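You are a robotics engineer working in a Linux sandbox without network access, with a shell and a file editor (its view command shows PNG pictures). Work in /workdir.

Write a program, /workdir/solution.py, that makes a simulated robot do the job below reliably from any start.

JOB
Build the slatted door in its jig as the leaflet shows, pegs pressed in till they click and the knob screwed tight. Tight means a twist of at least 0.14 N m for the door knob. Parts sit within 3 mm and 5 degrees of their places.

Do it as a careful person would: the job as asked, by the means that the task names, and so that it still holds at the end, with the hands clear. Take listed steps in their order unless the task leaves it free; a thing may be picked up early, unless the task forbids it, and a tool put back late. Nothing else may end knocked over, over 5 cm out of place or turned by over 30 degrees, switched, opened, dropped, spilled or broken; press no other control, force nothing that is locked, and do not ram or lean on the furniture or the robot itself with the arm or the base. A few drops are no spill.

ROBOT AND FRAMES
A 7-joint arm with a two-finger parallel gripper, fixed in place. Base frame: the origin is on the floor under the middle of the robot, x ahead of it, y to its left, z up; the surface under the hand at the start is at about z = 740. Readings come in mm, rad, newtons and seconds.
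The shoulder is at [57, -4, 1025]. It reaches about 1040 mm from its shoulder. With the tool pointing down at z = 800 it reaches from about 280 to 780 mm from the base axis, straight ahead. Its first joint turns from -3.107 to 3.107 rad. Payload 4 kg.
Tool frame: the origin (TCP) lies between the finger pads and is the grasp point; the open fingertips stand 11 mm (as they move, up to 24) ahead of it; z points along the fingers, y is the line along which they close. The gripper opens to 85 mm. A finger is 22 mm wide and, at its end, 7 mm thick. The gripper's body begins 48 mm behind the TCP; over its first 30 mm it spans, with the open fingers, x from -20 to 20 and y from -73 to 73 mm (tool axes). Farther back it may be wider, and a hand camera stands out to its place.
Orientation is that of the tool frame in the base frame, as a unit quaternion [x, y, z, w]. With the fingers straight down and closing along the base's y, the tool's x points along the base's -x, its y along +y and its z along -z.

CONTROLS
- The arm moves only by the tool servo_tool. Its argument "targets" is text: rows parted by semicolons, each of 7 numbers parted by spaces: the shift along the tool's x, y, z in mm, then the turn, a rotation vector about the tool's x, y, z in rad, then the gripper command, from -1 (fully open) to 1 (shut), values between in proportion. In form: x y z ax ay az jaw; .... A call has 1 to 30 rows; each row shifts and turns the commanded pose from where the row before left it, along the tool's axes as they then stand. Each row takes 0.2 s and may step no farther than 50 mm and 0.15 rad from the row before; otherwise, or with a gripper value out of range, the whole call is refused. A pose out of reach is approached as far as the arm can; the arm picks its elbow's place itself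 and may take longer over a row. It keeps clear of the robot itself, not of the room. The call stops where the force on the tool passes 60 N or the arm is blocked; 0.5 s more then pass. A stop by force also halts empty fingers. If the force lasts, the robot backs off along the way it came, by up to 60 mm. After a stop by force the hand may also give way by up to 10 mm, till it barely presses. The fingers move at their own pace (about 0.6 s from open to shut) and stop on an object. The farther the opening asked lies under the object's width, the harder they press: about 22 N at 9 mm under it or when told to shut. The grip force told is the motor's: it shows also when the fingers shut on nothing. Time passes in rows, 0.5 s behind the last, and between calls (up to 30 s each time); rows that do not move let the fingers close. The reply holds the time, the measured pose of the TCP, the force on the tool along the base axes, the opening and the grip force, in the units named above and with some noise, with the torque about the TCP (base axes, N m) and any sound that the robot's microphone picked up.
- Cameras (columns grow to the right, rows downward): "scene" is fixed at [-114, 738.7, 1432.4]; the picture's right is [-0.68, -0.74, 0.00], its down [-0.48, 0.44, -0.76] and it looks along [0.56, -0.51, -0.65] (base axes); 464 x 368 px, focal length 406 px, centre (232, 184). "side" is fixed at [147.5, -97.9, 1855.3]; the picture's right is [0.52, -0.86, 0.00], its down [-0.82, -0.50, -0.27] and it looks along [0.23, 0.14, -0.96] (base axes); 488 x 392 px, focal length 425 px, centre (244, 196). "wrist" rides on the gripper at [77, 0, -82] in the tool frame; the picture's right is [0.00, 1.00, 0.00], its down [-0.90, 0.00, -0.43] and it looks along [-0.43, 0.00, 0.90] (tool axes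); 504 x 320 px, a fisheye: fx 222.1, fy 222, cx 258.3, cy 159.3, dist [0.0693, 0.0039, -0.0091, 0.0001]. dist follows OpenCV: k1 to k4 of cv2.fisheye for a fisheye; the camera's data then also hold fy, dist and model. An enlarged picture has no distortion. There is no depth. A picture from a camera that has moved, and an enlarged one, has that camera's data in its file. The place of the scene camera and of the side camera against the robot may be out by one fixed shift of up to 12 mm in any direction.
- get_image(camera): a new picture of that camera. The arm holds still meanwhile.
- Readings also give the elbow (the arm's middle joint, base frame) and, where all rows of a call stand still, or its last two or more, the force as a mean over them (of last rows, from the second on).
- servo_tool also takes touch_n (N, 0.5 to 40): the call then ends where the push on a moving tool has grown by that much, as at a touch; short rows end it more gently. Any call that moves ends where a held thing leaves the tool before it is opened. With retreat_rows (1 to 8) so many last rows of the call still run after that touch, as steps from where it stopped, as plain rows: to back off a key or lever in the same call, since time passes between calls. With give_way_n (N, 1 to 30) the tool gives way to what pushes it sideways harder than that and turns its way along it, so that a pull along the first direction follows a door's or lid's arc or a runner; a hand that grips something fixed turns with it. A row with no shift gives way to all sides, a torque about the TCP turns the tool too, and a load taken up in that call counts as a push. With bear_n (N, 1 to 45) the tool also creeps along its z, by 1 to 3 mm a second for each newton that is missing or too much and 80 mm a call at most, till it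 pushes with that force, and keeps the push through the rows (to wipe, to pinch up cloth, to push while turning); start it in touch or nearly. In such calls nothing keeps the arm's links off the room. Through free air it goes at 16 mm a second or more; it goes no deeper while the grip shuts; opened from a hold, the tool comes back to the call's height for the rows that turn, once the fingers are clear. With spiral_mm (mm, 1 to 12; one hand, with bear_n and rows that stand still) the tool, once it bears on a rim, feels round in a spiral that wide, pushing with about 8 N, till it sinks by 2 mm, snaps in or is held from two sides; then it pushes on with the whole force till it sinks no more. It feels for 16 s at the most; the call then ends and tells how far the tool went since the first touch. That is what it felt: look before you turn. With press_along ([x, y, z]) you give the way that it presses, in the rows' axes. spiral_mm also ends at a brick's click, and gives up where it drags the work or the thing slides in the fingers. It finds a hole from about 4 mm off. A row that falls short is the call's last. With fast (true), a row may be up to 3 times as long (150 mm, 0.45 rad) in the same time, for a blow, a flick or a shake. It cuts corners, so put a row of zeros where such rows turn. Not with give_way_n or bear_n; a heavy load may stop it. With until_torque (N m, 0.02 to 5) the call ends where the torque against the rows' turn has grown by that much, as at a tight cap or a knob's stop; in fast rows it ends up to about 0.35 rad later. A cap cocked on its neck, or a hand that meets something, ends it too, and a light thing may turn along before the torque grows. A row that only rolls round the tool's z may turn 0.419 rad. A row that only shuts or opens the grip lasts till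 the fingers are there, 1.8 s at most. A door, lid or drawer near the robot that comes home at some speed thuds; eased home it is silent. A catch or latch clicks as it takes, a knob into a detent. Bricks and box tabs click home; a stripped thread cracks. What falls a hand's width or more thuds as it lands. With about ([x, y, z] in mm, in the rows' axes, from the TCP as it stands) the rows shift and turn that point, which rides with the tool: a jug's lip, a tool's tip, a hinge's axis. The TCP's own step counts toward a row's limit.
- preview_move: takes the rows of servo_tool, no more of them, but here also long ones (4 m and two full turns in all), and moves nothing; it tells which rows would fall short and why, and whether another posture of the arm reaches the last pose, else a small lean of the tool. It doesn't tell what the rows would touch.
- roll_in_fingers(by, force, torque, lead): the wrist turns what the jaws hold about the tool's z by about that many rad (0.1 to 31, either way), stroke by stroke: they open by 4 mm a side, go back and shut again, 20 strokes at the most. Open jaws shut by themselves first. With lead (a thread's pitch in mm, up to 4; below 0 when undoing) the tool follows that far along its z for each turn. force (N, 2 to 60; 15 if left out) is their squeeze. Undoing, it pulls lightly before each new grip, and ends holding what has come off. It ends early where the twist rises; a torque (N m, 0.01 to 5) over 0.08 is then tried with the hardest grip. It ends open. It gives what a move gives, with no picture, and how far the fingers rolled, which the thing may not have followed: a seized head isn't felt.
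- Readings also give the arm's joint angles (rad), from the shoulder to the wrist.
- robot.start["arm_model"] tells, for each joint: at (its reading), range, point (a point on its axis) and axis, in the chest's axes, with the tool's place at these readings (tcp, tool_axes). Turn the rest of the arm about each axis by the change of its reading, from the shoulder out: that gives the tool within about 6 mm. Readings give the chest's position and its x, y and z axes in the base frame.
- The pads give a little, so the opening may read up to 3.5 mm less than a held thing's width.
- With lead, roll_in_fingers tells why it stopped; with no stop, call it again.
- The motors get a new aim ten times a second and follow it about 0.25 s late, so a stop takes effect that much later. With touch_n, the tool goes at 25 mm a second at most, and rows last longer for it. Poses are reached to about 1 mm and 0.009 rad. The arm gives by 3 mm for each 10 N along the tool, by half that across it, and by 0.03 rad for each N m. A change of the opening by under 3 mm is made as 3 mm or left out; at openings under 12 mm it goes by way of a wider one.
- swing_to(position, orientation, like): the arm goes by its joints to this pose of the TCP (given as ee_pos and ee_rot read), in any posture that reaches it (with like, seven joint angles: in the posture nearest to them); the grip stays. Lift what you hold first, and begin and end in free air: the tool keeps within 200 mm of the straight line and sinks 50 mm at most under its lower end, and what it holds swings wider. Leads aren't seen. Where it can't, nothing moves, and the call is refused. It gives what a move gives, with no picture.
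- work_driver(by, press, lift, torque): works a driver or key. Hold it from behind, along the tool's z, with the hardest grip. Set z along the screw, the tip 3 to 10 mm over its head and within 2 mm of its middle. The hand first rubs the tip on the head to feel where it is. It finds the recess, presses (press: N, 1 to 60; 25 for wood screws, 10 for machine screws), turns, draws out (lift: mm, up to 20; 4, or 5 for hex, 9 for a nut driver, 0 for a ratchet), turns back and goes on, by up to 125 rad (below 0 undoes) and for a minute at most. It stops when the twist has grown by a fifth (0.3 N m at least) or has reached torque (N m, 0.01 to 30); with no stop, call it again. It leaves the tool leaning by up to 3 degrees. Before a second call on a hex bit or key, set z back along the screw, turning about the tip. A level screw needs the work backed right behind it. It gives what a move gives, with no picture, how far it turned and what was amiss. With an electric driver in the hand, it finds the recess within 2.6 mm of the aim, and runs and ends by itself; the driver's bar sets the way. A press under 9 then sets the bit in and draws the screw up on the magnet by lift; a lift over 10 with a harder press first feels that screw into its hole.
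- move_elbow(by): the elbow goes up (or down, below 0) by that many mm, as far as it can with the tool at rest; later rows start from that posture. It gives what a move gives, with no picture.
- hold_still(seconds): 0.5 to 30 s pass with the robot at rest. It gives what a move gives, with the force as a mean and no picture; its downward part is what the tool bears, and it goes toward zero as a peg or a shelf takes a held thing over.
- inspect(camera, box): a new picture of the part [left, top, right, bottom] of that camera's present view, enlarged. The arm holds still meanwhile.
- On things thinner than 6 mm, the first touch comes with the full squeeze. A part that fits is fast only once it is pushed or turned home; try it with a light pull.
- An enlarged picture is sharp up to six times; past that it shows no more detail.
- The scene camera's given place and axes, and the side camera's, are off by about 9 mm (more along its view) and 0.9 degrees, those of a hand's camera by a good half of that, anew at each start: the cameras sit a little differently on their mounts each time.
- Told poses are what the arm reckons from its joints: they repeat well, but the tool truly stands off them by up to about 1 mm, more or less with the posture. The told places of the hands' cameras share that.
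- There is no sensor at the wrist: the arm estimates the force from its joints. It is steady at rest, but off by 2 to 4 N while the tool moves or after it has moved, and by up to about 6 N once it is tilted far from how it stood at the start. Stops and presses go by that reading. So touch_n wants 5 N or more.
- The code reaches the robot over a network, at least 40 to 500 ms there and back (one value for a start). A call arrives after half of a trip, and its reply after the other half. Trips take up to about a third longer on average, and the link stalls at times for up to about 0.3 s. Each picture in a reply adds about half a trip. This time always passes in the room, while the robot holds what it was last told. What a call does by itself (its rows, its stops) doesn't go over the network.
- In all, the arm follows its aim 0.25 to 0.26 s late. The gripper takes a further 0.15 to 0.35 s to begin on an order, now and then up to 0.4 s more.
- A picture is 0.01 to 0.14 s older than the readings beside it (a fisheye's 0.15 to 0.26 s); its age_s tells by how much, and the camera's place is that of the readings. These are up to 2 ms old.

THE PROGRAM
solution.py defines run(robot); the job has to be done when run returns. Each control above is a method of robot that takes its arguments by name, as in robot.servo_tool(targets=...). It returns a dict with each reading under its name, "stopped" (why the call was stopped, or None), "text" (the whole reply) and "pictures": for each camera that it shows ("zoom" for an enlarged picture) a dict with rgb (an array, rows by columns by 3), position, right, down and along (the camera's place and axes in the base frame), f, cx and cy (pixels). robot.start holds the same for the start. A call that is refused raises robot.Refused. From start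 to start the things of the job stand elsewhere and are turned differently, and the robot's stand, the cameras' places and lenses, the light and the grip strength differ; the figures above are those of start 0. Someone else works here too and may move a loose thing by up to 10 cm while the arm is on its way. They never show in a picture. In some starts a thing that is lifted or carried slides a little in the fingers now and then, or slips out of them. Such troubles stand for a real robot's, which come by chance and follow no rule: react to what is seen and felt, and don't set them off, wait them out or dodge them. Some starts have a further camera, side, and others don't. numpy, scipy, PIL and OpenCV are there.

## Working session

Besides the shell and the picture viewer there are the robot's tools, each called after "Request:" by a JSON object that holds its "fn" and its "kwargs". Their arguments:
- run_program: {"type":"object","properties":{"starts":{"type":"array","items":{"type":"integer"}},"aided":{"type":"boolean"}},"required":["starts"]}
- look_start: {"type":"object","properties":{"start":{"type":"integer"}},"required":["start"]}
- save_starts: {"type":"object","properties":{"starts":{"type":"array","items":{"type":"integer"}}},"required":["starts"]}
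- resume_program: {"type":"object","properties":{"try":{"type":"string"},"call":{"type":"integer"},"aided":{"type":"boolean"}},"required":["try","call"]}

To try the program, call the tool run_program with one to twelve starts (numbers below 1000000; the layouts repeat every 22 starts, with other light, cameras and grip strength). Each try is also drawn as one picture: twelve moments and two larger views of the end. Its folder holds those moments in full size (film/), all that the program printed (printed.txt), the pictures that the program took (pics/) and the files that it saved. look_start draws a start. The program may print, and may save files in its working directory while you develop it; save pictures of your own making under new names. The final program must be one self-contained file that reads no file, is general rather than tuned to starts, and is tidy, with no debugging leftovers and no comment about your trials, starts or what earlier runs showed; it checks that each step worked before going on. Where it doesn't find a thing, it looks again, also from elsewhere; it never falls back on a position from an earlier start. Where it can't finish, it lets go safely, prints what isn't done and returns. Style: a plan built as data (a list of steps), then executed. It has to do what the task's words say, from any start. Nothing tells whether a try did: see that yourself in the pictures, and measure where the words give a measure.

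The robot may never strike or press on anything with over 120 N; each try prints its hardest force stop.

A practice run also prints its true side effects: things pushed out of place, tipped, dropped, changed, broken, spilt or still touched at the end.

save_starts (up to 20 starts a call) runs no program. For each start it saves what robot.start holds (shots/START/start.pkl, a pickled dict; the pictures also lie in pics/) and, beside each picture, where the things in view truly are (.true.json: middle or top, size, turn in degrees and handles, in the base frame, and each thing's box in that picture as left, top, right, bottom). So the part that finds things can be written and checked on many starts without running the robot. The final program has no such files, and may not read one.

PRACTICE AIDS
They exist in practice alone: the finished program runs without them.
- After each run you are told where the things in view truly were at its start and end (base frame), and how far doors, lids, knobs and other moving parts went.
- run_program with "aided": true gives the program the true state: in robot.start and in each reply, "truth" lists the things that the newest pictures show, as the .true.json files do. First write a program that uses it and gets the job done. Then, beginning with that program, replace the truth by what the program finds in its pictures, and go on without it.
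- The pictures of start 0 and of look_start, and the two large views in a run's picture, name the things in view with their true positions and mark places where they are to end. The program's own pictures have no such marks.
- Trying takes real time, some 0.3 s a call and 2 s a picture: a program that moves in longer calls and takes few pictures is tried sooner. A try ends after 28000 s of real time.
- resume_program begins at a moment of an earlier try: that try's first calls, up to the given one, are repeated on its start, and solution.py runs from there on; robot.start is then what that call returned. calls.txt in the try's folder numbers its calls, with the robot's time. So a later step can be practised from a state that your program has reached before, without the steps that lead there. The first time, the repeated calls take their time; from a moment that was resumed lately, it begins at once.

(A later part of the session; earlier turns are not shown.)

```bash
cd /workdir; ls; ls dev dev/src runs; wc -l dev/src/*; cat dev/src/a_geom.py dev/src/b_shapes.py
```

```text
__pycache__
dev
pics
runs
shots
solution.py
start0
v
dev:
build.sh
cal0.npy
cal0.py
core.py
debug_tail.py
dims.py
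lib0.py
m.py
mont.py
ortho.py
s0.pkl
src
t1.py
t2.py
t3.py
t4.py
t_run.py
t_survey.py
u1.py
u2.py
u3.py
u4.py
u5.py
u6.py
u7.py
u8.py
u9.py
x_base.py

dev/src:
a_geom.py
b_shapes.py
c_vision.py
d_find.py
e_arm.py
f_bench.py
g_job.py

runs:
002_start1
003_start0
004_start0
005_start0
006_start0
007_start0
007_start1
008_start0
009_start1
009_start16
009_start19
009_start6
010_start0
010_start1
   82 dev/src/a_geom.py
  176 dev/src/b_shapes.py
  174 dev/src/c_vision.py
  106 dev/src/d_find.py
  172 dev/src/e_arm.py
  110 dev/src/f_bench.py
  330 dev/src/g_job.py
 1150 total
"""Builds the slatted door in its jig.

Every thing on the table has a model made of convex pieces.  The wrist camera is calibrated against
the fingers and the parts, and the models are fitted to the edges in its pictures.  The same models
tell which grips and ways are clear.  The job itself is the list PLAN near the end of this file.
Lengths are in mm, angles in rad and forces in N.
"""
from collections import namedtuple
from functools import lru_cache
from itertools import product

import cv2
import numpy as np
from scipy.spatial import ConvexHull
from scipy.spatial.transform import Rotation

# ---------------------------------------------------------------- geometry

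UP = np.array([0.0, 0.0, 1.0])
TABLE = 740.0


def unit(v):
    return v / np.maximum(np.linalg.norm(v, axis=-1, keepdims=True), 1e-9)


def dot(a, b):
    return (a * b).sum(-1)


def wrap(angle):
    return (angle + np.pi) % (2 * np.pi) - np.pi


def frame(position=(0, 0, 0), axes=np.eye(3)):
    pose = np.eye(4)
    pose[:3, :3], pose[:3, 3] = axes, position
    return pose


def shift(x=0.0, y=0.0, z=0.0):
    return frame((x, y, z))


def turn(x=0.0, y=0.0, z=0.0):
    return frame(axes=Rotation.from_rotvec([x, y, z]).as_matrix())


def inverse(pose):
    return frame(-pose[:3, :3].T @ pose[:3, 3], pose[:3, :3].T)


def carry(pose, points):
    return np.asarray(points, float) @ pose[:3, :3].T + pose[:3, 3]


def to_pose(motion):
    return shift(*motion[:3]) @ turn(*motion[3:])


def to_motion(pose):
    return np.r_[pose[:3, 3], Rotation.from_matrix(pose[:3, :3]).as_rotvec()]


def apart(a, b):
    """The distance and the angle between two poses."""
    motion = to_motion(inverse(a) @ b)
    return np.linalg.norm(motion[:3]), np.linalg.norm(motion[3:])


def between(a, b, share):
    return a @ to_pose(to_motion(inverse(a) @ b) * share)


def heading(pose):
    return np.arctan2(pose[1, 0], pose[0, 0])


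def flat(x, y, z, yaw):
    return shift(x, y, z) @ turn(z=yaw)


# ---------------------------------------------------------------- models of the things

# Mixes of red, green and blue in which a thing is brighter than what lies around it.
PALE, BROWN, WALNUT, DARK = (0.5, 0.5, 0), (1.3, -0.9, 0), (1.2, -1.2, 0), (-0.35, -0.45, -0.2)


def box(xs, ys, zs):
    return np.array(list(product(xs, ys, zs)), float)


def lathe(profile, at=(0, 0, 0), sides=24):
    """A solid round the z axis, from pairs of height and radius."""
    angles = np.arange(sides) * 2 * np.pi / sides
    return np.array([(r * np.cos(a), r * np.sin(a), z) for z, r in profile for a in angles]) + at


def dome(z, radius, height):
    return [(z + height * (1 - share ** 2), radius * share) for share in (1, 0.85, 0.68, 0.5, 0.3, 0.1)]


class Shape:
    """Convex pieces, with samples along their edges; plain pieces only hide and obstruct."""

    def __init__(self, pieces, plain=(), holes=(), tone=PALE, spacing=3.0, rest=np.eye(4)):
        self.tone, self.rest = tone, rest
        hulls = [ConvexHull(piece) for piece in (*pieces, *plain)]
        planes = [np.unique(hull.equations.round(5), axis=0) for hull in hulls]
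        self.planes = np.vstack(planes)
        self.firsts = np.cumsum([0] + [len(p) for p in planes[:-1]])
        self.corners = np.vstack([hull.points[hull.vertices] for hull in hulls])
        self.low, self.high = self.corners.min(0), self.corners.max(0)
        self.middle, self.radius = (self.low + self.high) / 2, np.linalg.norm(self.high - self.low) / 2
        edges = [self.open_edges(hull, spacing) for hull in hulls]
        outline = np.vstack(edges)[:, 0]
        cell = np.where(np.linalg.norm(outline, axis=1, keepdims=True) < 60, 4, 12)
        self.outline = outline[np.unique(np.c_[outline // cell, cell], axis=0, return_index=True)[1]]
        self.edges = np.vstack(edges[:len(pieces)] + [self.rim(*hole) for hole in holes])

    def open_edges(self, hull, spacing):
        """Rows of point, direction and the two face normals, where no other piece covers the edge."""
        rows = []
        for i, k in product(range(len(hull.simplices)), range(3)):
            j = hull.neighbors[i, k]
            first, second = hull.equations[[i, j], :3]
            if j > i and first @ second < 0.9999:
                a, b = hull.points[np.delete(hull.simplices[i], k)]
                count = max(1, round(np.linalg.norm(b - a) / spacing))
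                rows += [(a + (b - a) * (n + 0.5) / count, unit(b - a), first, second) for n in range(count)]
        rows = np.array(rows)
        points, _, first, second = rows.transpose(1, 0, 2)
        for face, other in ((first, second), (second, first)):
            rows[self.gap(points + 0.1 * face - 0.2 * self.outward(face, other)) < 0, 1] = 0
        return rows[rows[:, 1].any(1)]

    @staticmethod
    def rim(x, y, z, radius):
        """The edge between a hole's chamfer and its bore."""
        angles = np.arange(20) * np.pi / 10
        out = np.c_[np.cos(angles), np.sin(angles), 0 * angles]
        return np.stack([(x, y, z - 1.2) + radius * out, np.cross(UP, out), unit(UP - 0.5 * out), -out], 1)

    @staticmethod
    def outward(face, other):
        """The direction in a face that leads out over its edge with the other face."""
        return unit(other - dot(face, other)[:, None] * face)

    def gap(self, points):
        """How far the points lie outside the shape, at the least."""
        heights = points @ self.planes[:, :3].T + self.planes[:, 3]
        return np.maximum.reduceat(heights, self.firsts, axis=-1).min(-1)

    def hides(self, eye, points):
        start = self.planes[:, :3] @ eye + self.planes[:, 3]
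        rise = (points - eye) @ self.planes[:, :3].T + 1e-9
        meet = -start / rise
        enter = np.maximum.reduceat(np.where(rise < 0, meet, 0), self.firsts, axis=1)
        leave = np.minimum.reduceat(np.where(rise > 0, meet, 1), self.firsts, axis=1)
        return (np.maximum(enter, 0) < np.minimum(leave, 1)).any(1)


# The door's frame has x along the stiles, y from the knob side to the hinge side and z up from the jig's floor.
THICKNESS = 30.0
STILE_Y, NARROW_X, WIDE_X = 87.0, -121.0, 116.0
MIDDLE_X, SLAT_PITCH, SLAT_Z, SLANT = -5.0, 26.15, 17.5, np.radians(50)
PIN_X, PIN_Y, STUD_Y = 66.0, 10.0, -12.0
JIG_FLOOR, FENCE, RACK_FLOOR = 10.0, 11.2, 8.0
PEG_LENGTH = 28.5


def stile_shape(side):
    """A stile with its grooves toward side * y."""
    def groove(k, z):
        return MIDDLE_X + k * SLAT_PITCH + (z - SLAT_Z) / np.tan(SLANT)

    half = 3.5 / np.sin(SLANT)
    teeth = [np.array([(x, side * y, z) for y in (14, 22) for z in (7, THICKNESS)
                       for x in (groove(k, z) + half if k > -4 else -101, groove(k + 1, z) - half if k < 3 else 91)])
             for k in range(-4, 4)]
    body = [box((-101, 91), (-22 * side, 14 * side), (7, THICKNESS)), box((-101, 91), (-22, 22), (0, 7)),
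            box((-141, -101), (-22, 22), (0, 15)), box((91, 141), (-22, 22), (0, 15))]
    metal = [lathe(((30, 2.6), (39, 2.6)), (MIDDLE_X + x, side * PIN_Y, 0), 6) for x in (-PIN_X, PIN_X)]
    if side > 0:
        metal.append(lathe(((30, 3.2), (41, 3.2)), (MIDDLE_X, STUD_Y, 0), 6))
    else:
        metal += [box(xs, (22, 28), (14, 33)) for xs in ((-85, -45), (44, 84))]
    return Shape(body + teeth, metal, [(x, 0, 15, 5.2) for x in (NARROW_X, WIDE_X)])


def rail_shape(width):
    ys = (-width / 2, width / 2)
    return Shape([box((-109, 109), ys, (15, THICKNESS)), box((-64.7, 64.7), ys, (0, 15))],
                 holes=[(x, 0, THICKNESS, 5.2) for x in (-STILE_Y, STILE_Y)])


def jig_shape():
    fences = [box((142 * s, 158.8 * s), (-130, 130), (0, FENCE)) for s in (-1, 1)]
    fences += [box((-142, 142), (110 * s, 130 * s), (0, FENCE)) for s in (-1, 1)]
    return Shape(fences, [box((-158.8, 158.8), (-130, 130), (-JIG_FLOOR, 0)), box((-98, 88), (-63, 63), (0, 3))],
                 tone=BROWN, spacing=4.0, rest=shift(z=JIG_FLOOR))


@lru_cache(maxsize=None)
def hand_shape(opening):
    """The gripper in the tool's frame, its bulky parts with a margin; the pads' facings are matched."""
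    inner, tip = opening / 2, tip_length(opening)
    outline = ((11, 37.5), (11, 6), (10.2, 3.4), (8.2, 1.2), (5.5, 0.5))
    facings, links = [], []
    for s in (-1, 1):
        facings.append(np.vstack([box((-x, x), (s * inner, s * (inner + 1.4)), (tip - back,)) for x, back in outline]))
        links.append(np.vstack([box((-x, x), (s * (inner + 1.6), s * (inner + 7)), (tip - back,)) for x, back in outline]))
        links.append(np.vstack([box((-7.5, 7.5), (s * (inner + 7), s * (inner + out)), (tip - back,))
                                for back, out in ((6, 9), (10, 13), (34, 15))]))
        links.append(np.vstack([box((-14, 14), (s * (inner + 5), s * (inner + 20)), (tip - 34,)),
                                box((-19.5, 19.5), (s * (inner + 1), s * (inner + 34)), (tip - 48,)),
                                box((-19.5, 19.5), (s * 10, s * max(66, inner + 31)), (-60, -85))]))
    palm = [box((-20, 20), (-40, 40), (-48, -80)), lathe(((-68, 42), (-150, 46)), sides=12)]
    wrist = lathe(((-150, 52), (-360, 56)), sides=12)
    fittings = [carry(shift(83, 0, -94) @ turn(y=-0.44), box(*[(-19, 19)] * 3)), box((35, 80), (-14, 14), (-98, -138)),
                box((35, 84), (-52, 52), (-138, -188)), box((-62, -35), (-26, 26), (-112, -160))]
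    return Shape(facings, links + palm + [wrist] + fittings, tone=DARK, spacing=1.5)


def tip_length(opening):
    """How far the fingertips stand ahead of the tool's origin."""
    return np.sqrt(57.5 ** 2 - (opening / 2 - 5.6) ** 2) - 33.0


KNOB_STILE, HINGE_STILE = stile_shape(1), stile_shape(-1)
NARROW_RAIL, WIDE_RAIL = rail_shape(40), rail_shape(50)
SLAT = Shape([box((-72.5, 72.5), (-3, 3), (-14, 14))], spacing=2.0, rest=shift(z=RACK_FLOOR + 14))
STRIP = Shape([box((-95, 95), (-12, 12), (0, 10))], holes=[(x, 0, 10, 2.8) for x in (-PIN_X, PIN_X)])
# A peg's origin is the middle of its head's round wall, and its z runs from the tip to the head.
PEG = Shape([lathe([(-4, 9), *dome(4, 9, 3.8)]), lathe(((-PEG_LENGTH, 3.5), (3 - PEG_LENGTH, 5), (-4, 5)))],
            tone=WALNUT, spacing=1.5, rest=shift(z=9.6) @ turn(y=np.radians(-80)))
KNOB = Shape([lathe(((0, 9.3), (15, 9.3))), lathe([(15, 16), *dome(24, 16, 4)])], tone=WALNUT, spacing=1.5)
BLOCK = Shape([box((-46.5, 46.5), (-41, 41), (0, 20))], holes=[(x, y, 20, 5.2) for x in (-24, 24) for y in (-22, 22)])
RACK = Shape([box((-122, 122), (-41, 41), (0, 18))], tone=BROWN)
LEAFLET = Shape([np.array([(x, y, z) for x in (-211, 211) for y, z in ((0, 0), (151, 260), (195, 0))])], spacing=8.0)
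JIG = jig_shape()


class Body:
    """A thing and its pose; while it is held, that is its pose in the tool's frame."""

    def __init__(self, shape, pose, play=(20, 20, 0.5, 0.002, 0.002, 0.2), held=False):
        self.shape, self.pose, self.tone = shape, pose, shape.tone
        self.play, self.held, self.built, self.width = play, held, False, None

    def at(self, tool):
        return tool @ self.pose if self.held else self.pose

    @property
    def centre(self):
        return carry(self.pose, self.shape.middle)
```

```bash
cd /workdir; cat dev/src/c_vision.py dev/src/d_find.py
```

```text
# ---------------------------------------------------------------- fitting models to pictures

Samples = namedtuple("Samples", "points along outward weight")


class Lens:
    """Where the wrist camera sits on the tool."""

    def __init__(self, mount):
        self.mount = mount


class View:
    """An undistorted picture of the wrist camera, with the tool's pose and the hand that it shows."""

    def __init__(self, picture, tool, hand, lens):
        self.told, self.tool, self.hand, self.lens = tool, tool, hand, lens
        self.focal, self.centre = picture["f"], np.array([picture["cx"], picture["cy"]]) - 0.5
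        self.rgb = np.asarray(picture["rgb"], np.float32)
        self.size = np.array(self.rgb.shape[1::-1])
        self.slopes = {}

    @property
    def camera(self):
        return self.tool @ self.lens.mount

    def pixels(self, points):
        seen = carry(inverse(self.camera), points)
        return seen[..., :2] / np.maximum(seen[..., 2:], 1.0) * self.focal + self.centre

    def inside(self, pixels):
        return ((pixels > 3) & (pixels < self.size - 4)).all(-1)

    def on_level(self, pixels, z):
        """Where the rays through the pixels meet the level z."""
        rays = np.c_[(pixels - self.centre) / self.focal, np.ones(len(pixels))] @ self.camera[:3, :3].T
        return self.camera[:3, 3] + rays * (z - self.camera[2, 3]) / np.minimum(rays[:, 2:], -1e-3)

    def toned(self, tone):
        return self.rgb @ np.float32(tone)

    def fall(self, tone, blur, pixels, normals):
        """How steeply the picture darkens along the normals, less what it changes across them."""
        if (tone, blur) not in self.slopes:
            smooth = cv2.GaussianBlur(self.toned(tone), (0, 0), blur)
            self.slopes[tone, blur] = np.dstack([cv2.Scharr(smooth, -1, *d) for d in ((1, 0), (0, 1))]) / 32
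        slope = cv2.remap(self.slopes[tone, blur], pixels.astype(np.float32), None, cv2.INTER_LINEAR)
        return -dot(slope, normals) - 0.7 * abs(slope[..., 0] * normals[..., 1] - slope[..., 1] * normals[..., 0])

    def edges(self, pose, samples):
        """For each sample: its place, the edge's normal in space and in the picture, and pixels to the mm."""
        points = carry(pose, samples.points)
        camera = self.camera
        rays = points - camera[:3, 3]
        across = unit(np.cross(rays, samples.along @ pose[:3, :3].T))
        across *= np.sign(dot(across, samples.outward @ pose[:3, :3].T))[..., None]
        normals = across @ camera[:3, :2]
        scale = self.focal / np.maximum(rays @ camera[:3, 2] * np.linalg.norm(normals, axis=-1), 1.0)
        return points, across, unit(normals), scale

    def visible(self, body, others):
        """The samples of the body's edges that this picture should show."""
        pose, eye = body.at(self.tool), self.camera[:3, 3]
        points, along, first, second = body.shape.edges.transpose(1, 0, 2)
        up, world = pose[2, :3], carry(pose, points)
        back = unit(carry(inverse(pose), eye) - points)
        front = np.array([dot(first, back), dot(second, back)]) > 0
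        swap = np.where(front.all(0), (second - first) @ up > 0, front[1])[:, None]
        face, other = np.where(swap, second, first), np.where(swap, first, second)
        crease = front.all(0) & ((face - other) @ up > 0.6) & (body.tone in (PALE, BROWN))
        keep = (crease | (front[0] != front[1])) & self.inside(self.pixels(world))
        keep &= (dot(face, back) > 0.15) | (dot(face, other) > 0.6)
        keep &= abs(dot(along, back)) < 0.97
        if not body.held:
            keep &= (world[:, 2] > carry(pose, body.shape.corners)[:, 2].min() + 2.5) | (face @ up > 0.4)
        outward = Shape.outward(face, other)
        outward = np.where((dot(face, other) > 0.6)[:, None], face, outward)
        probes = carry(pose, points + 1.6 * face + 0.3 * outward)
        for thing in {body, self.hand, *others}:
            local = inverse(thing.at(self.tool))
            near = keep & self.passes(eye, probes, carry(thing.at(self.tool), thing.shape.middle), thing.shape.radius)
            keep[near] = ~thing.shape.hides(carry(local, eye), carry(local, probes[near]))
        if body.shape.tone == WALNUT:
            beyond = (points + 0.5 * outward - 60 * back)[keep]
            keep[keep] = ~body.shape.hides(carry(inverse(pose), eye), beyond)
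        weight = np.where(crease, 0.5, 1.0) * np.where((face @ up > 0.5) | (body.tone != PALE), 1.0, 0.5)
        return Samples(points[keep], along[keep], outward[keep], weight[keep])

    @staticmethod
    def passes(eye, points, middle, radius):
        return np.linalg.norm(np.cross(unit(points - eye), middle - eye), axis=1) < radius

    def match(self, body, samples, reach):
        """How many mm outside each sample the picture's edge lies, and how clear that edge is (0 to 1)."""
        points, _, normals, scale = self.edges(body.at(self.tool), samples)
        span = np.clip(reach * scale, 2.0, 45.0)[:, None]
        steps = np.arange(-np.ceil(span.max()) - 1, np.ceil(span.max()) + 2)
        lines = self.pixels(points)[:, None] + steps[:, None] * normals[:, None]
        fall = self.fall(body.tone, 0.8 if body.tone == PALE else 1.2, lines, normals[:, None])
        before, here, after = fall[:, :-2], fall[:, 1:-1], fall[:, 2:]
        steps = steps[1:-1]
        merit = np.sqrt(here.clip(0)) * np.exp(-0.7 * (steps / span) ** 2)
        merit *= (here >= before) & (here > after) & (abs(steps) <= span)
        best = np.arange(len(points)), merit.argmax(1)
        fine = 0.5 * (after - before)[best] / np.maximum((2 * here - before - after)[best], 1e-6)
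        clear = np.where(merit[best] > 0, (here[best] - 1.5) / 6, 0).clip(0, 1)
        return (steps[best[1]] + fine.clip(-0.5, 0.5)) / scale, clear

    def agreement(self, body, others, within=0.8):
        """The share of the body's visible edges that the picture bears out, and the number of samples."""
        samples = self.visible(body, others)
        if len(samples.points) < 8:
            return 0.0, 0
        offset, clear = self.match(body, samples, within * 1.5)
        _, _, normals, scale = self.edges(body.at(self.tool), samples)
        good = (abs(offset) < np.maximum(within, 1.2 / scale)) * np.minimum(1, 2 * clear)
        sector = np.round(np.arctan2(*(normals @ self.bearing(body)).T) * 2 / np.pi) % 4
        weight = samples.weight / np.sqrt([(sector == s).sum() for s in sector])
        return good @ weight / weight.sum(), len(good)

    def bearing(self, body):
        """Axes in the picture along and across the body."""
        pose = body.at(self.tool)
        x, y = unit(np.diff(self.pixels(carry(pose, [(0, 0, 0), (1, 0, 0)])), axis=0))[0]
        return np.array([[x, -y], [y, x]])


def fit(views, bodies, others=(), reaches=(6, 3, 1.5, 0.8), calibrate=False):
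    """Moves the bodies, each within its play, until their edges lie on those in the views.

    In each view the tool may stand a little off its told pose, and with calibrate the
    camera's place on the tool is found as well.
    """
    lens = views[0].lens
    plays = [body.play for body in bodies]
    plays += [(0.6,) * 3 + (0.0015,) * 3 for _ in views]
    plays += [(6.0,) * 3 + (0.015,) * 3 if calibrate else (1e-6,) * 6]
    stiffness = np.r_[np.ravel(plays), [0.3] * len(views)] ** -2.0
    moved = np.zeros(len(stiffness))
    biases = slice(6 * len(plays), None)
    for view in views:
        view.tool = view.told
    for reach in reaches:
        pairs = [(v, b, view.visible(body, [*bodies, *others]))
                 for v, view in enumerate(views) for b, body in enumerate(bodies)]
        for _ in range(3):
            normal, pull = np.diag(stiffness), -stiffness * moved
            for v, b, samples in pairs:
                if len(samples.points) < 4:
                    continue
                view, body = views[v], bodies[b]
                pose = body.at(view.tool)
                offset, clear = view.match(body, samples, reach)
                points, across, _, scale = view.edges(pose, samples)
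                offset -= moved[biases][v] / scale
                weight = clear * samples.weight / (1 + (offset / np.maximum(reach / 3, 0.7 / scale)) ** 2) ** 2
                weight /= (0.8 / scale) ** 2 + 0.3 ** 2
                pivot = frame(pose[:3, 3], view.tool[:3, :3] if body.held else np.eye(3))
                movers = [(b, pivot, 1), (len(bodies) + v, view.tool, body.held - 1), (len(plays) - 1, view.camera, -1)]
                rows = np.hstack([sign * np.c_[across @ axes[:3, :3], np.cross(points - axes[:3, 3], across) @ axes[:3, :3]]
                                  for _, axes, sign in movers] + [1 / scale[:, None]])
                columns = [6 * m + i for m, _, _ in movers for i in range(6)] + [biases.start + v]
                normal[np.ix_(columns, columns)] += rows.T @ (rows * weight[:, None])
                pull[columns] += rows.T @ (weight * offset)
            step = np.linalg.solve(normal, pull)
            moved += step
            motions = step[:biases.start].reshape(-1, 6)
            for body, motion in zip(bodies, motions):
                body.pose = frame(body.pose[:3, 3] + motion[:3], turn(*motion[3:])[:3, :3] @ body.pose[:3, :3])
            for view, motion in zip(views, motions[len(bodies):]):
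                view.tool = view.tool @ to_pose(motion)
            lens.mount = lens.mount @ to_pose(motions[-1])


# ---------------------------------------------------------------- finding things anew


def upper_samples(shape, rest, count=90):
    """Samples round the faces that look up when the shape rests so."""
    points, along, first, second = shape.edges.transpose(1, 0, 2)
    swap = ((second - first) @ rest[2, :3] > 0)[:, None]
    face, other = np.where(swap, second, first), np.where(swap, first, second)
    keep = (face @ rest[2, :3] > 0.4) & (other @ rest[2, :3] < 0.3)
    lengthwise = abs(along @ rest[0, :3]) > 0.99
    for kind in (lengthwise, ~lengthwise):
        members = np.flatnonzero(keep & kind)
        keep[members] = np.arange(len(members)) % max(1, round(2 * len(members) / count)) == 0
    return Samples(points[keep], along[keep], Shape.outward(face, other)[keep], np.ones(keep.sum()))


def guesses_from_lines(view, shape, rest):
    """Poses in which a long upper edge of the shape lies on a straight edge of the picture."""
    grey = (view.toned(shape.tone) + 60 * (shape.tone != PALE)).clip(0, 255).astype(np.uint8)
    lines = cv2.createLineSegmentDetector().detect(grey)[0]
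    samples = upper_samples(shape, rest)
    points, outward = carry(rest, samples.points), samples.outward @ rest[:3, :3].T
    length = np.ptp(carry(rest, shape.corners)[:, 0])
    guesses = []
    for side in (-1, 1):
        edge = points[np.argmax(side * points[:, 1] + 100 * side * outward[:, 1])]
        for line in [] if lines is None else lines.reshape(-1, 2, 2):
            a, b = view.on_level(line, TABLE + edge[2])
            span = np.linalg.norm(b - a)
            if not 0.14 * length < span < length + 12 or np.linalg.norm(line[1] - line[0]) < 12 or np.hypot(*a[:2]) > 1150:
                continue
            way = np.arctan2(*(b - a)[1::-1]) + np.pi * (side > 0)
            pose = flat(*(a + b)[:2] / 2, TABLE, way) @ shift(y=-edge[1]) @ rest
            slides = np.arange(-8 - (length - span) / 2, 8 + (length - span) / 2, 2.5)
            places, _, normals, _ = view.edges(pose, samples._replace(points=samples.points + slides[:, None, None] * rest[0, :3]))
            pixels = view.pixels(places)
            seen = (view.fall(shape.tone, 1.5, pixels, normals) / 6).clip(-0.3, 1)
            score = np.where(view.inside(pixels), seen, 0.1).mean(1)
            guesses.append((score.max(), pose @ frame(slides[score.argmax()] * rest[0, :3])))
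    poses = []
    for score, pose in sorted(guesses, key=lambda guess: -guess[0]):
        if score > 0.3 and all(gap > 4 or angle > 0.1 for gap, angle in (apart(pose, p) for p in poses)):
            poses.append(pose)
    return poses[:24 if shape is SLAT else 6]


def guesses_from_spots(view, shape, rest, known):
    """Poses that put the shape on a small walnut-coloured spot which no known thing accounts for."""
    red, green, _ = cv2.GaussianBlur(view.rgb, (0, 0), 1.0).transpose(2, 0, 1)
    mask = ((red > 1.22 * green) & (red > green + 8)).astype(np.uint8)
    for body in known:
        corners = carry(body.at(view.tool), body.shape.corners)
        if (carry(inverse(view.camera), corners)[:, 2] > 10).all():
            cv2.fillConvexPoly(mask, cv2.convexHull(view.pixels(corners).astype(np.int32)), 0)
    mask = cv2.morphologyEx(mask, cv2.MORPH_OPEN, np.ones((3, 3), np.uint8))
    _, _, stats, middles = cv2.connectedComponentsWithStats(mask)
    middle = carry(rest, shape.corners.mean(0) / 2 + shape.middle / 2)
    poses = []
    for area, place in zip(stats[1:, cv2.CC_STAT_AREA], view.on_level(middles[1:], TABLE + middle[2])):
        size = area * (carry(inverse(view.camera), place)[2] / view.focal) ** 2
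        if 0.15 < size / shape.radius ** 2 < 3.5 and np.hypot(*place[:2]) < 1150:
            yaws = np.arange(12) * np.pi / 6 if abs(rest[2, 2]) < 0.9 else [0]
            poses += [flat(*place[:2], TABLE, yaw) @ shift(-middle[0], -middle[1]) @ rest for yaw in yaws]
    return poses


def standing(views, body, others, within):
    """How well the views bear out the whole body, from 0 to 1."""
    shares, counts = np.array([view.agreement(body, others, within) for view in views]).T
    whole = 0.1 * len(body.shape.edges) if body.shape.tone == WALNUT else 0.25 * len(body.shape.edges)
    return shares @ counts / max(counts.sum(), 1) * min(1.0, counts.max() / min(whole, 150)) ** 0.5


def overlap(a, b):
    if np.linalg.norm(a.centre - b.centre) > a.shape.radius + b.shape.radius:
        return False
    if {a.shape, b.shape} == {SLAT, RACK}:
        return False
    inner = [(p.shape.outline + 0.3 * (p.shape.middle - p.shape.outline), p, q) for p, q in ((a, b), (b, a))]
    return any((q.shape.gap(carry(inverse(q.pose) @ p.pose, points)) < -1).any() for points, p, q in inner)


def find(views, wanted, known, within=1.0, least=0.6):
    """New bodies for the wanted shapes (a list, with repeats), best matches first."""
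    rated = []
    for shape, view in product(dict.fromkeys(wanted), views):
        rest = shape.rest
        spots = shape.tone == WALNUT
        for pose in guesses_from_spots(view, shape, rest, known) if spots else guesses_from_lines(view, shape, rest):
            body = Body(shape, pose)
            if any(overlap(body, other) for other in known):
                continue
            fit([view], [body], known, (5, 2.5) if spots else (4,))
            if view.agreement(body, known, 1.5 * within)[0] > least - 0.1:
                if not any(b.shape is shape and apart(b.pose, body.pose) < (2, 0) and apart(b.pose, body.pose)[1] < 0.1 for _, b in rated):
                    fit(views, [body], known, (3 * within, 1.5 * within))
                    rated.append((standing(views, body, known, within), body))
    found, wanted = [], list(wanted)
    for score, body in sorted(rated, key=lambda pair: -pair[0]):
        if score > least and body.shape in wanted and not any(overlap(body, other) for other in found):
            body.score = score
            found.append(body)
            wanted.remove(body.shape)
    return found
```

```bash
cd /workdir; cat dev/src/e_arm.py dev/src/f_bench.py
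```

```text
# ---------------------------------------------------------------- the arm

SHOULDER = np.array([60.0, 0.0, 1025.0])
UPPER_ARM, FOREARM, WRIST_TO_TOOL = 420.8, 314.4, 309.5
DOWN = turn(y=np.pi)
WIDE_OPEN = 85.2
COLUMN = Body(Shape([lathe(((0, 75), (420, 75)), sides=12)], spacing=40.0), shift(SHOULDER[0], 0, TABLE))


class Trouble(Exception):
    """Something did not go as meant; the step may be tried again."""


def posture(pose):
    """The joint angles that reach the pose with the elbow straight up."""
    wrist = pose[:3, 3] - WRIST_TO_TOOL * pose[:3, 2] - SHOULDER
    swivel = np.arctan2(wrist[1], wrist[0])
    elbow = np.arccos(np.clip((wrist @ wrist - UPPER_ARM ** 2 - FOREARM ** 2) / (2 * UPPER_ARM * FOREARM), -1, 1))
    lift = np.arctan2(np.hypot(*wrist[:2]), wrist[2])
    lift -= np.arctan2(FOREARM * np.sin(elbow), UPPER_ARM + FOREARM * np.cos(elbow))
    rest = turn(y=-lift - elbow) @ turn(z=-swivel) @ pose
    return np.array([swivel, lift, 0, elbow, -np.arctan2(rest[1, 2], rest[0, 2]),
                     np.arccos(rest[2, 2].clip(-1, 1)), -np.arctan2(-rest[2, 1], rest[2, 0])])


def leeway(pose):
    """How far the pose keeps the joints from their stops and the wrist from lining up."""
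    q = posture(pose)
    return min(q[3] - 0.3, 2.47 - q[3], 2.5 - abs(q[4]), q[5] - 0.25, 1.97 - q[5], 2.75 - abs(q[6]))


def stance(pose):
    """A pose as reach, bearing and height from the shoulder's axis, two leans and a spin."""
    x, y = pose[:2, 3] - SHOULDER[:2]
    local = turn(z=-np.arctan2(y, x)) @ pose
    axis = np.cross(-UP, local[:3, 2])
    lean = unit(axis) * np.arctan2(np.linalg.norm(axis), -local[2, 2])
    near = posture(pose)[6] + np.pi
    spin = near + wrap(heading(turn(*-lean) @ local @ DOWN) - near)
    return np.array([np.hypot(x, y), np.arctan2(y, x), pose[2, 3], lean[0], lean[1], spin])


def from_stance(values):
    reach, bearing, z, sideways, inward, spin = values
    return flat(*SHOULDER[:2], z, bearing) @ shift(reach) @ turn(sideways, inward) @ turn(z=spin) @ DOWN


def sweep(stances, step=36.0):
    """Poses, a row apart, along a way through the stances that starts and ends gently."""
    path = []
    for a, b in zip(stances, stances[1:]):
        probes = [from_stance(a + (b - a) * share) for share in np.linspace(0, 1, 5)]
        rows = max(max(gap / step, angle / 0.125) for gap, angle in map(apart, probes, probes[1:])) * 4
        if rows > 0.01:
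            path += [from_stance(a + (b - a) * share) for share in eased(rows)]
    return path


def eased(rows):
    steps = np.r_[0.5, np.ones(max(0, int(np.ceil(rows)) - 1)), 0.5]
    return steps.cumsum() / steps.sum()


def straight(a, b, step):
    gap, angle = apart(a, b)
    return [between(a, b, share) for share in eased(max(gap / step, angle / min(0.125, 0.012 * step)))]


def clearance(poses, opening, things, load=None, enough=25.0):
    """The least gap that the arm, and a load in its hand, keeps from the things and the table."""
    poses = np.array(poses)
    movers = [(hand_shape(round(opening)), poses)] + ([(load.shape, poses @ load.pose)] if load else [])
    least = enough
    for shape, places in movers:
        points = (shape.outline @ places[:, :3, :3].transpose(0, 2, 1) + places[:, None, :3, 3]).reshape(-1, 3)
        least = min(least, points[:, 2].min() - TABLE)
        low = points[points[:, 2] < TABLE + 70 + enough]
        for thing in (*things, COLUMN):
            tall = thing.shape.radius > 220
            local = carry(inverse(thing.pose), points if tall else low)
            local = local[((local > thing.shape.low - enough) & (local < thing.shape.high + enough)).all(1)]
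            if len(local):
                into = np.linalg.inv(places) @ thing.pose
                corners = thing.shape.corners @ into[:, :3, :3].transpose(0, 2, 1) + into[:, None, :3, 3]
                least = min(least, thing.shape.gap(local).min(), shape.gap(corners).min())
    forearms = np.vstack([forearm(pose) for pose in poses[::2]])
    gaps = [thing.shape.gap(carry(inverse(thing.pose), forearms)).min() - 65 for thing in things if thing.shape is LEAFLET]
    return min([least, *gaps])


def forearm(pose):
    swivel, lift = posture(pose)[:2]
    elbow = SHOULDER + carry(turn(z=swivel) @ turn(y=lift), UPPER_ARM * UP)
    return np.linspace(elbow, carry(pose, -WRIST_TO_TOOL * UP), 10)


def plan_way(start, goal, opening, things, load=None):
    """The lowest way from one pose to another that keeps clear of the things."""
    a, b = stance(start), stance(goal)
    wanted = min(18.0, 0.8 * clearance([start, goal], opening, things, load))
    ways = []
    for rise, reach in sorted(product((0, 35, 80, 150, 240, 330), (900, 560, 450, 350)), key=lambda w: w[0] - w[1] / 3):
        high = [np.r_[end[:2], max(a[2], b[2]) + rise, end[3:]] for end in (a, b)]
        drawn = [np.r_[np.clip(end[0], 330, reach), end[1:3], 0, 0, end[5]] for end in high]
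        for vias in ([[], high] if reach == 900 else [[high[0], *drawn, high[1]], drawn]):
            path = sweep([a, *vias, b]) or [goal]
            joints = np.array([posture(pose) for pose in (start, *path)])
            if min(map(leeway, path)) > min(leeway(start), leeway(goal), 0) - 0.08 and abs(np.diff(joints, axis=0)).max() < 0.5:
                gap = clearance(path, opening, things, load)
                if gap >= wanted:
                    return path
                ways.append((gap, path))
    gap, path = max(ways, key=lambda way: way[0], default=(0, None))
    if gap < min(3.0, wanted / 2) or path is None:
        raise Trouble("no clear way")
    return path


class Arm:
    """Sends the tool along paths of poses, and keeps track of the pose that it was last told."""

    def __init__(self, robot):
        self.robot, self.jaw, self.heard = robot, -1.0, ""
        self.read(robot.start)
        self.aim = self.pose

    def read(self, reply):
        self.pose = frame(reply["ee_pos"], Rotation.from_quat(reply["ee_rot"]).as_matrix())
        self.opening, self.force = reply["grip_width"], np.array(reply["ft_force"])
        self.stopped, self.text = reply.get("stopped"), reply.get("text", "")
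        self.heard += self.text

    def follow(self, path, **options):
        """Runs the path and tells whether it came to its end."""
        for first in range(0, len(path), 30):
            part = path[first:first + 30]
            rows = [[*to_motion(inverse(a) @ b), self.jaw] for a, b in zip([self.aim, *part], part)]
            self.read(self.robot.servo_tool(targets=";".join(" ".join(f"{v:.5f}" for v in row) for row in rows), **options))
            gap, angle = apart(self.pose, part[-1])
            if self.stopped or "bear_n" in options or gap > 20 or angle > 0.1:
                self.aim = self.pose
                return False
            self.aim = part[-1]
        return True

    def move(self, path):
        """Runs a path through free air, and comes to rest."""
        if not self.follow([*path, path[-1]]):
            raise Trouble(f"the arm stopped short ({self.stopped})")
        self.aim = between(self.aim, self.pose, 0.25)

    def line(self, goal, step=20.0):
        self.move(straight(self.aim, goal, step))

    def feel(self, goal, step, force):
        """Moves toward the goal until the tool is pushed back; tells whether it got there."""
        return self.follow(straight(self.aim, goal, step), touch_n=force)

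    def set_jaw(self, opening):
        """The opening that the fingers take with the next rows."""
        self.jaw = float(np.clip(1 - 2 * opening / WIDE_OPEN, -1, 1))

    def grip(self, opening):
        self.set_jaw(opening)
        self.follow([self.aim] * 2)

    def swing(self, goal):
        self.read(self.robot.swing_to(position=goal[:3, 3].tolist(), like=posture(goal).tolist(),
                                      orientation=Rotation.from_matrix(goal[:3, :3]).as_quat().tolist()))
        self.aim = self.pose


# ---------------------------------------------------------------- what is where

STOCK = [JIG, LEAFLET, BLOCK, KNOB_STILE, HINGE_STILE, NARROW_RAIL, WIDE_RAIL, STRIP, STRIP] + [SLAT] * 7
SMALL_STOCK = [PEG] * 4 + [KNOB]
FIXED = (1e-3,) * 3 + (1e-5,) * 3
LOOSE = (20, 20, 0.5, 0.002, 0.002, 0.2)
SEATED = (0.7, 0.7, 0.1, 0.0007, 0.0007, 0.004)
FREE = (3, 3, 4, 0.05, 0.05, 0.05)
SURVEY_BOX, NEAR_BOX = [110, 0, 406, 290], [98, 0, 418, 320]


class Bench:
    """The things on the table as the wrist camera has shown them."""

    def __init__(self, robot, arm):
        self.robot, self.arm, self.things, self.load = robot, arm, [], None
        self.fisheye = robot.start["pictures"]["wrist"]
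        self.told_mount = inverse(arm.pose) @ self.camera_pose(self.fisheye)
        self.lens = Lens(self.told_mount)
        self.drift = np.eye(4)

    @staticmethod
    def camera_pose(picture):
        axes = np.array([picture[name] for name in ("right", "down", "along")]).T
        return frame(picture["position"], Rotation.from_matrix(axes).as_matrix())

    def all(self, shape, built=None):
        return [thing for thing in self.things if thing.shape is shape and built in (None, thing.built)]

    @property
    def jig(self):
        return self.all(JIG)[0]

    @property
    def standing(self):
        return [thing for thing in self.things if not thing.held]

    def picture(self, region=NEAR_BOX):
        picture = self.robot.inspect(camera="wrist", box=region)["pictures"]["zoom"]
        tool = frame(self.arm.pose[:3, 3], (self.camera_pose(picture) @ inverse(self.told_mount))[:3, :3])
        opening = self.load.width if self.load else self.arm.opening
        return View(picture, tool, Body(hand_shape(round(opening, 1)), np.eye(4), FIXED, held=True), self.lens)

    def close_up(self, point, size):
        """A picture of so many mm round a point."""
        seen = carry(inverse(self.arm.pose @ self.lens.mount), point)
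        angle = np.arctan2(np.hypot(*seen[:2]), seen[2])
        angle *= 1 + sum(k * angle ** (2 * n + 2) for n, k in enumerate(self.fisheye["dist"]))
        pixel = unit(seen[:2]) * angle * self.fisheye["f"] + (self.fisheye["cx"], self.fisheye["cy"])
        half = min(size / 2 / np.linalg.norm(seen) * self.fisheye["f"], 150)
        pixel = pixel.clip(half, np.array(self.fisheye["rgb"].shape[1::-1]) - half)
        return self.picture([int(v) for v in (*(pixel - half), *(pixel + half))])

    def travel(self, goal):
        opening = self.load.width if self.load else max(self.arm.opening, WIDE_OPEN * (1 - self.arm.jaw) / 2)
        self.arm.move(plan_way(self.arm.aim, goal, opening, self.standing, self.load))

    def survey(self):
        """Looks over the whole table from above, finds the things and calibrates the camera."""
        arm = self.arm
        arm.line(shift(z=max(0.0, 1130 - arm.pose[2, 3])) @ arm.aim, 30)
        side = 1 if stance(arm.pose)[1] > 0 else -1
        stances = [np.array([500, side * bearing, 1100, 0, -0.44, np.pi]) for bearing in np.linspace(1.35, -1.35, 6)]
        arm.swing(from_stance(stances[0] + (0, 0, 30, 0, 0, 0)))
        views = []
        for values in stances:
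            arm.move(sweep([stance(arm.aim), values]))
            views.append(self.picture(SURVEY_BOX))
            views[-1].hand = views[0].hand
        fit(views, [views[0].hand], reaches=(12, 8, 4, 2, 1), calibrate=True)
        self.things = find(views, STOCK, [], 2.5)
        fit(views, [*self.things, views[0].hand], reaches=(6, 3, 1.5, 1), calibrate=True)
        self.complete(views)
        if not self.all(JIG):
            raise Trouble("the jig is not to be seen")
        self.orient_jig(views)
        self.views = views

    def complete(self, views):
        """Adds the things that are still missing, where the views show them."""
        for stock in (STOCK, SMALL_STOCK):
            missing = [shape for shape in dict.fromkeys(stock) for _ in range(stock.count(shape) - len(self.all(shape)))]
            self.things += find(views, missing, self.things)
        slats = self.all(SLAT)
        if len(slats) == 7 and not self.all(RACK):
            middle = np.mean([slat.centre for slat in slats], axis=0)
            self.things.append(Body(RACK, flat(*middle[:2], TABLE, heading(slats[0].pose) + np.pi / 2)))

    def orient_jig(self, views):
        """Turns the jig's frame so that the red fence is on its knob side."""
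        def redness(y):
            points = carry(self.jig.pose, [(x, y, FENCE) for x in np.linspace(-135, 135, 28)])
            values = []
            for view in views:
                pixels = view.pixels(points)
                columns, rows = pixels[view.inside(pixels)].astype(int).T
                values += list(view.toned(WALNUT)[rows, columns])
            return np.percentile(values or [0], 75)

        if redness(120) > redness(-120):
            self.jig.pose = self.jig.pose @ turn(z=np.pi)
        self.jig.pose = flat(*self.jig.pose[:3, 3], heading(self.jig.pose))
        self.jig.play, self.jig.built = FIXED, True

    def refine(self, view, bodies, reaches=(4, 2, 1, 0.6)):
        """Fits the bodies to the view, and notes how the arm's reckoning differs from the bench's frame here."""
        fit([view], bodies, self.things, reaches)
        self.drift = view.told @ inverse(view.tool)
```

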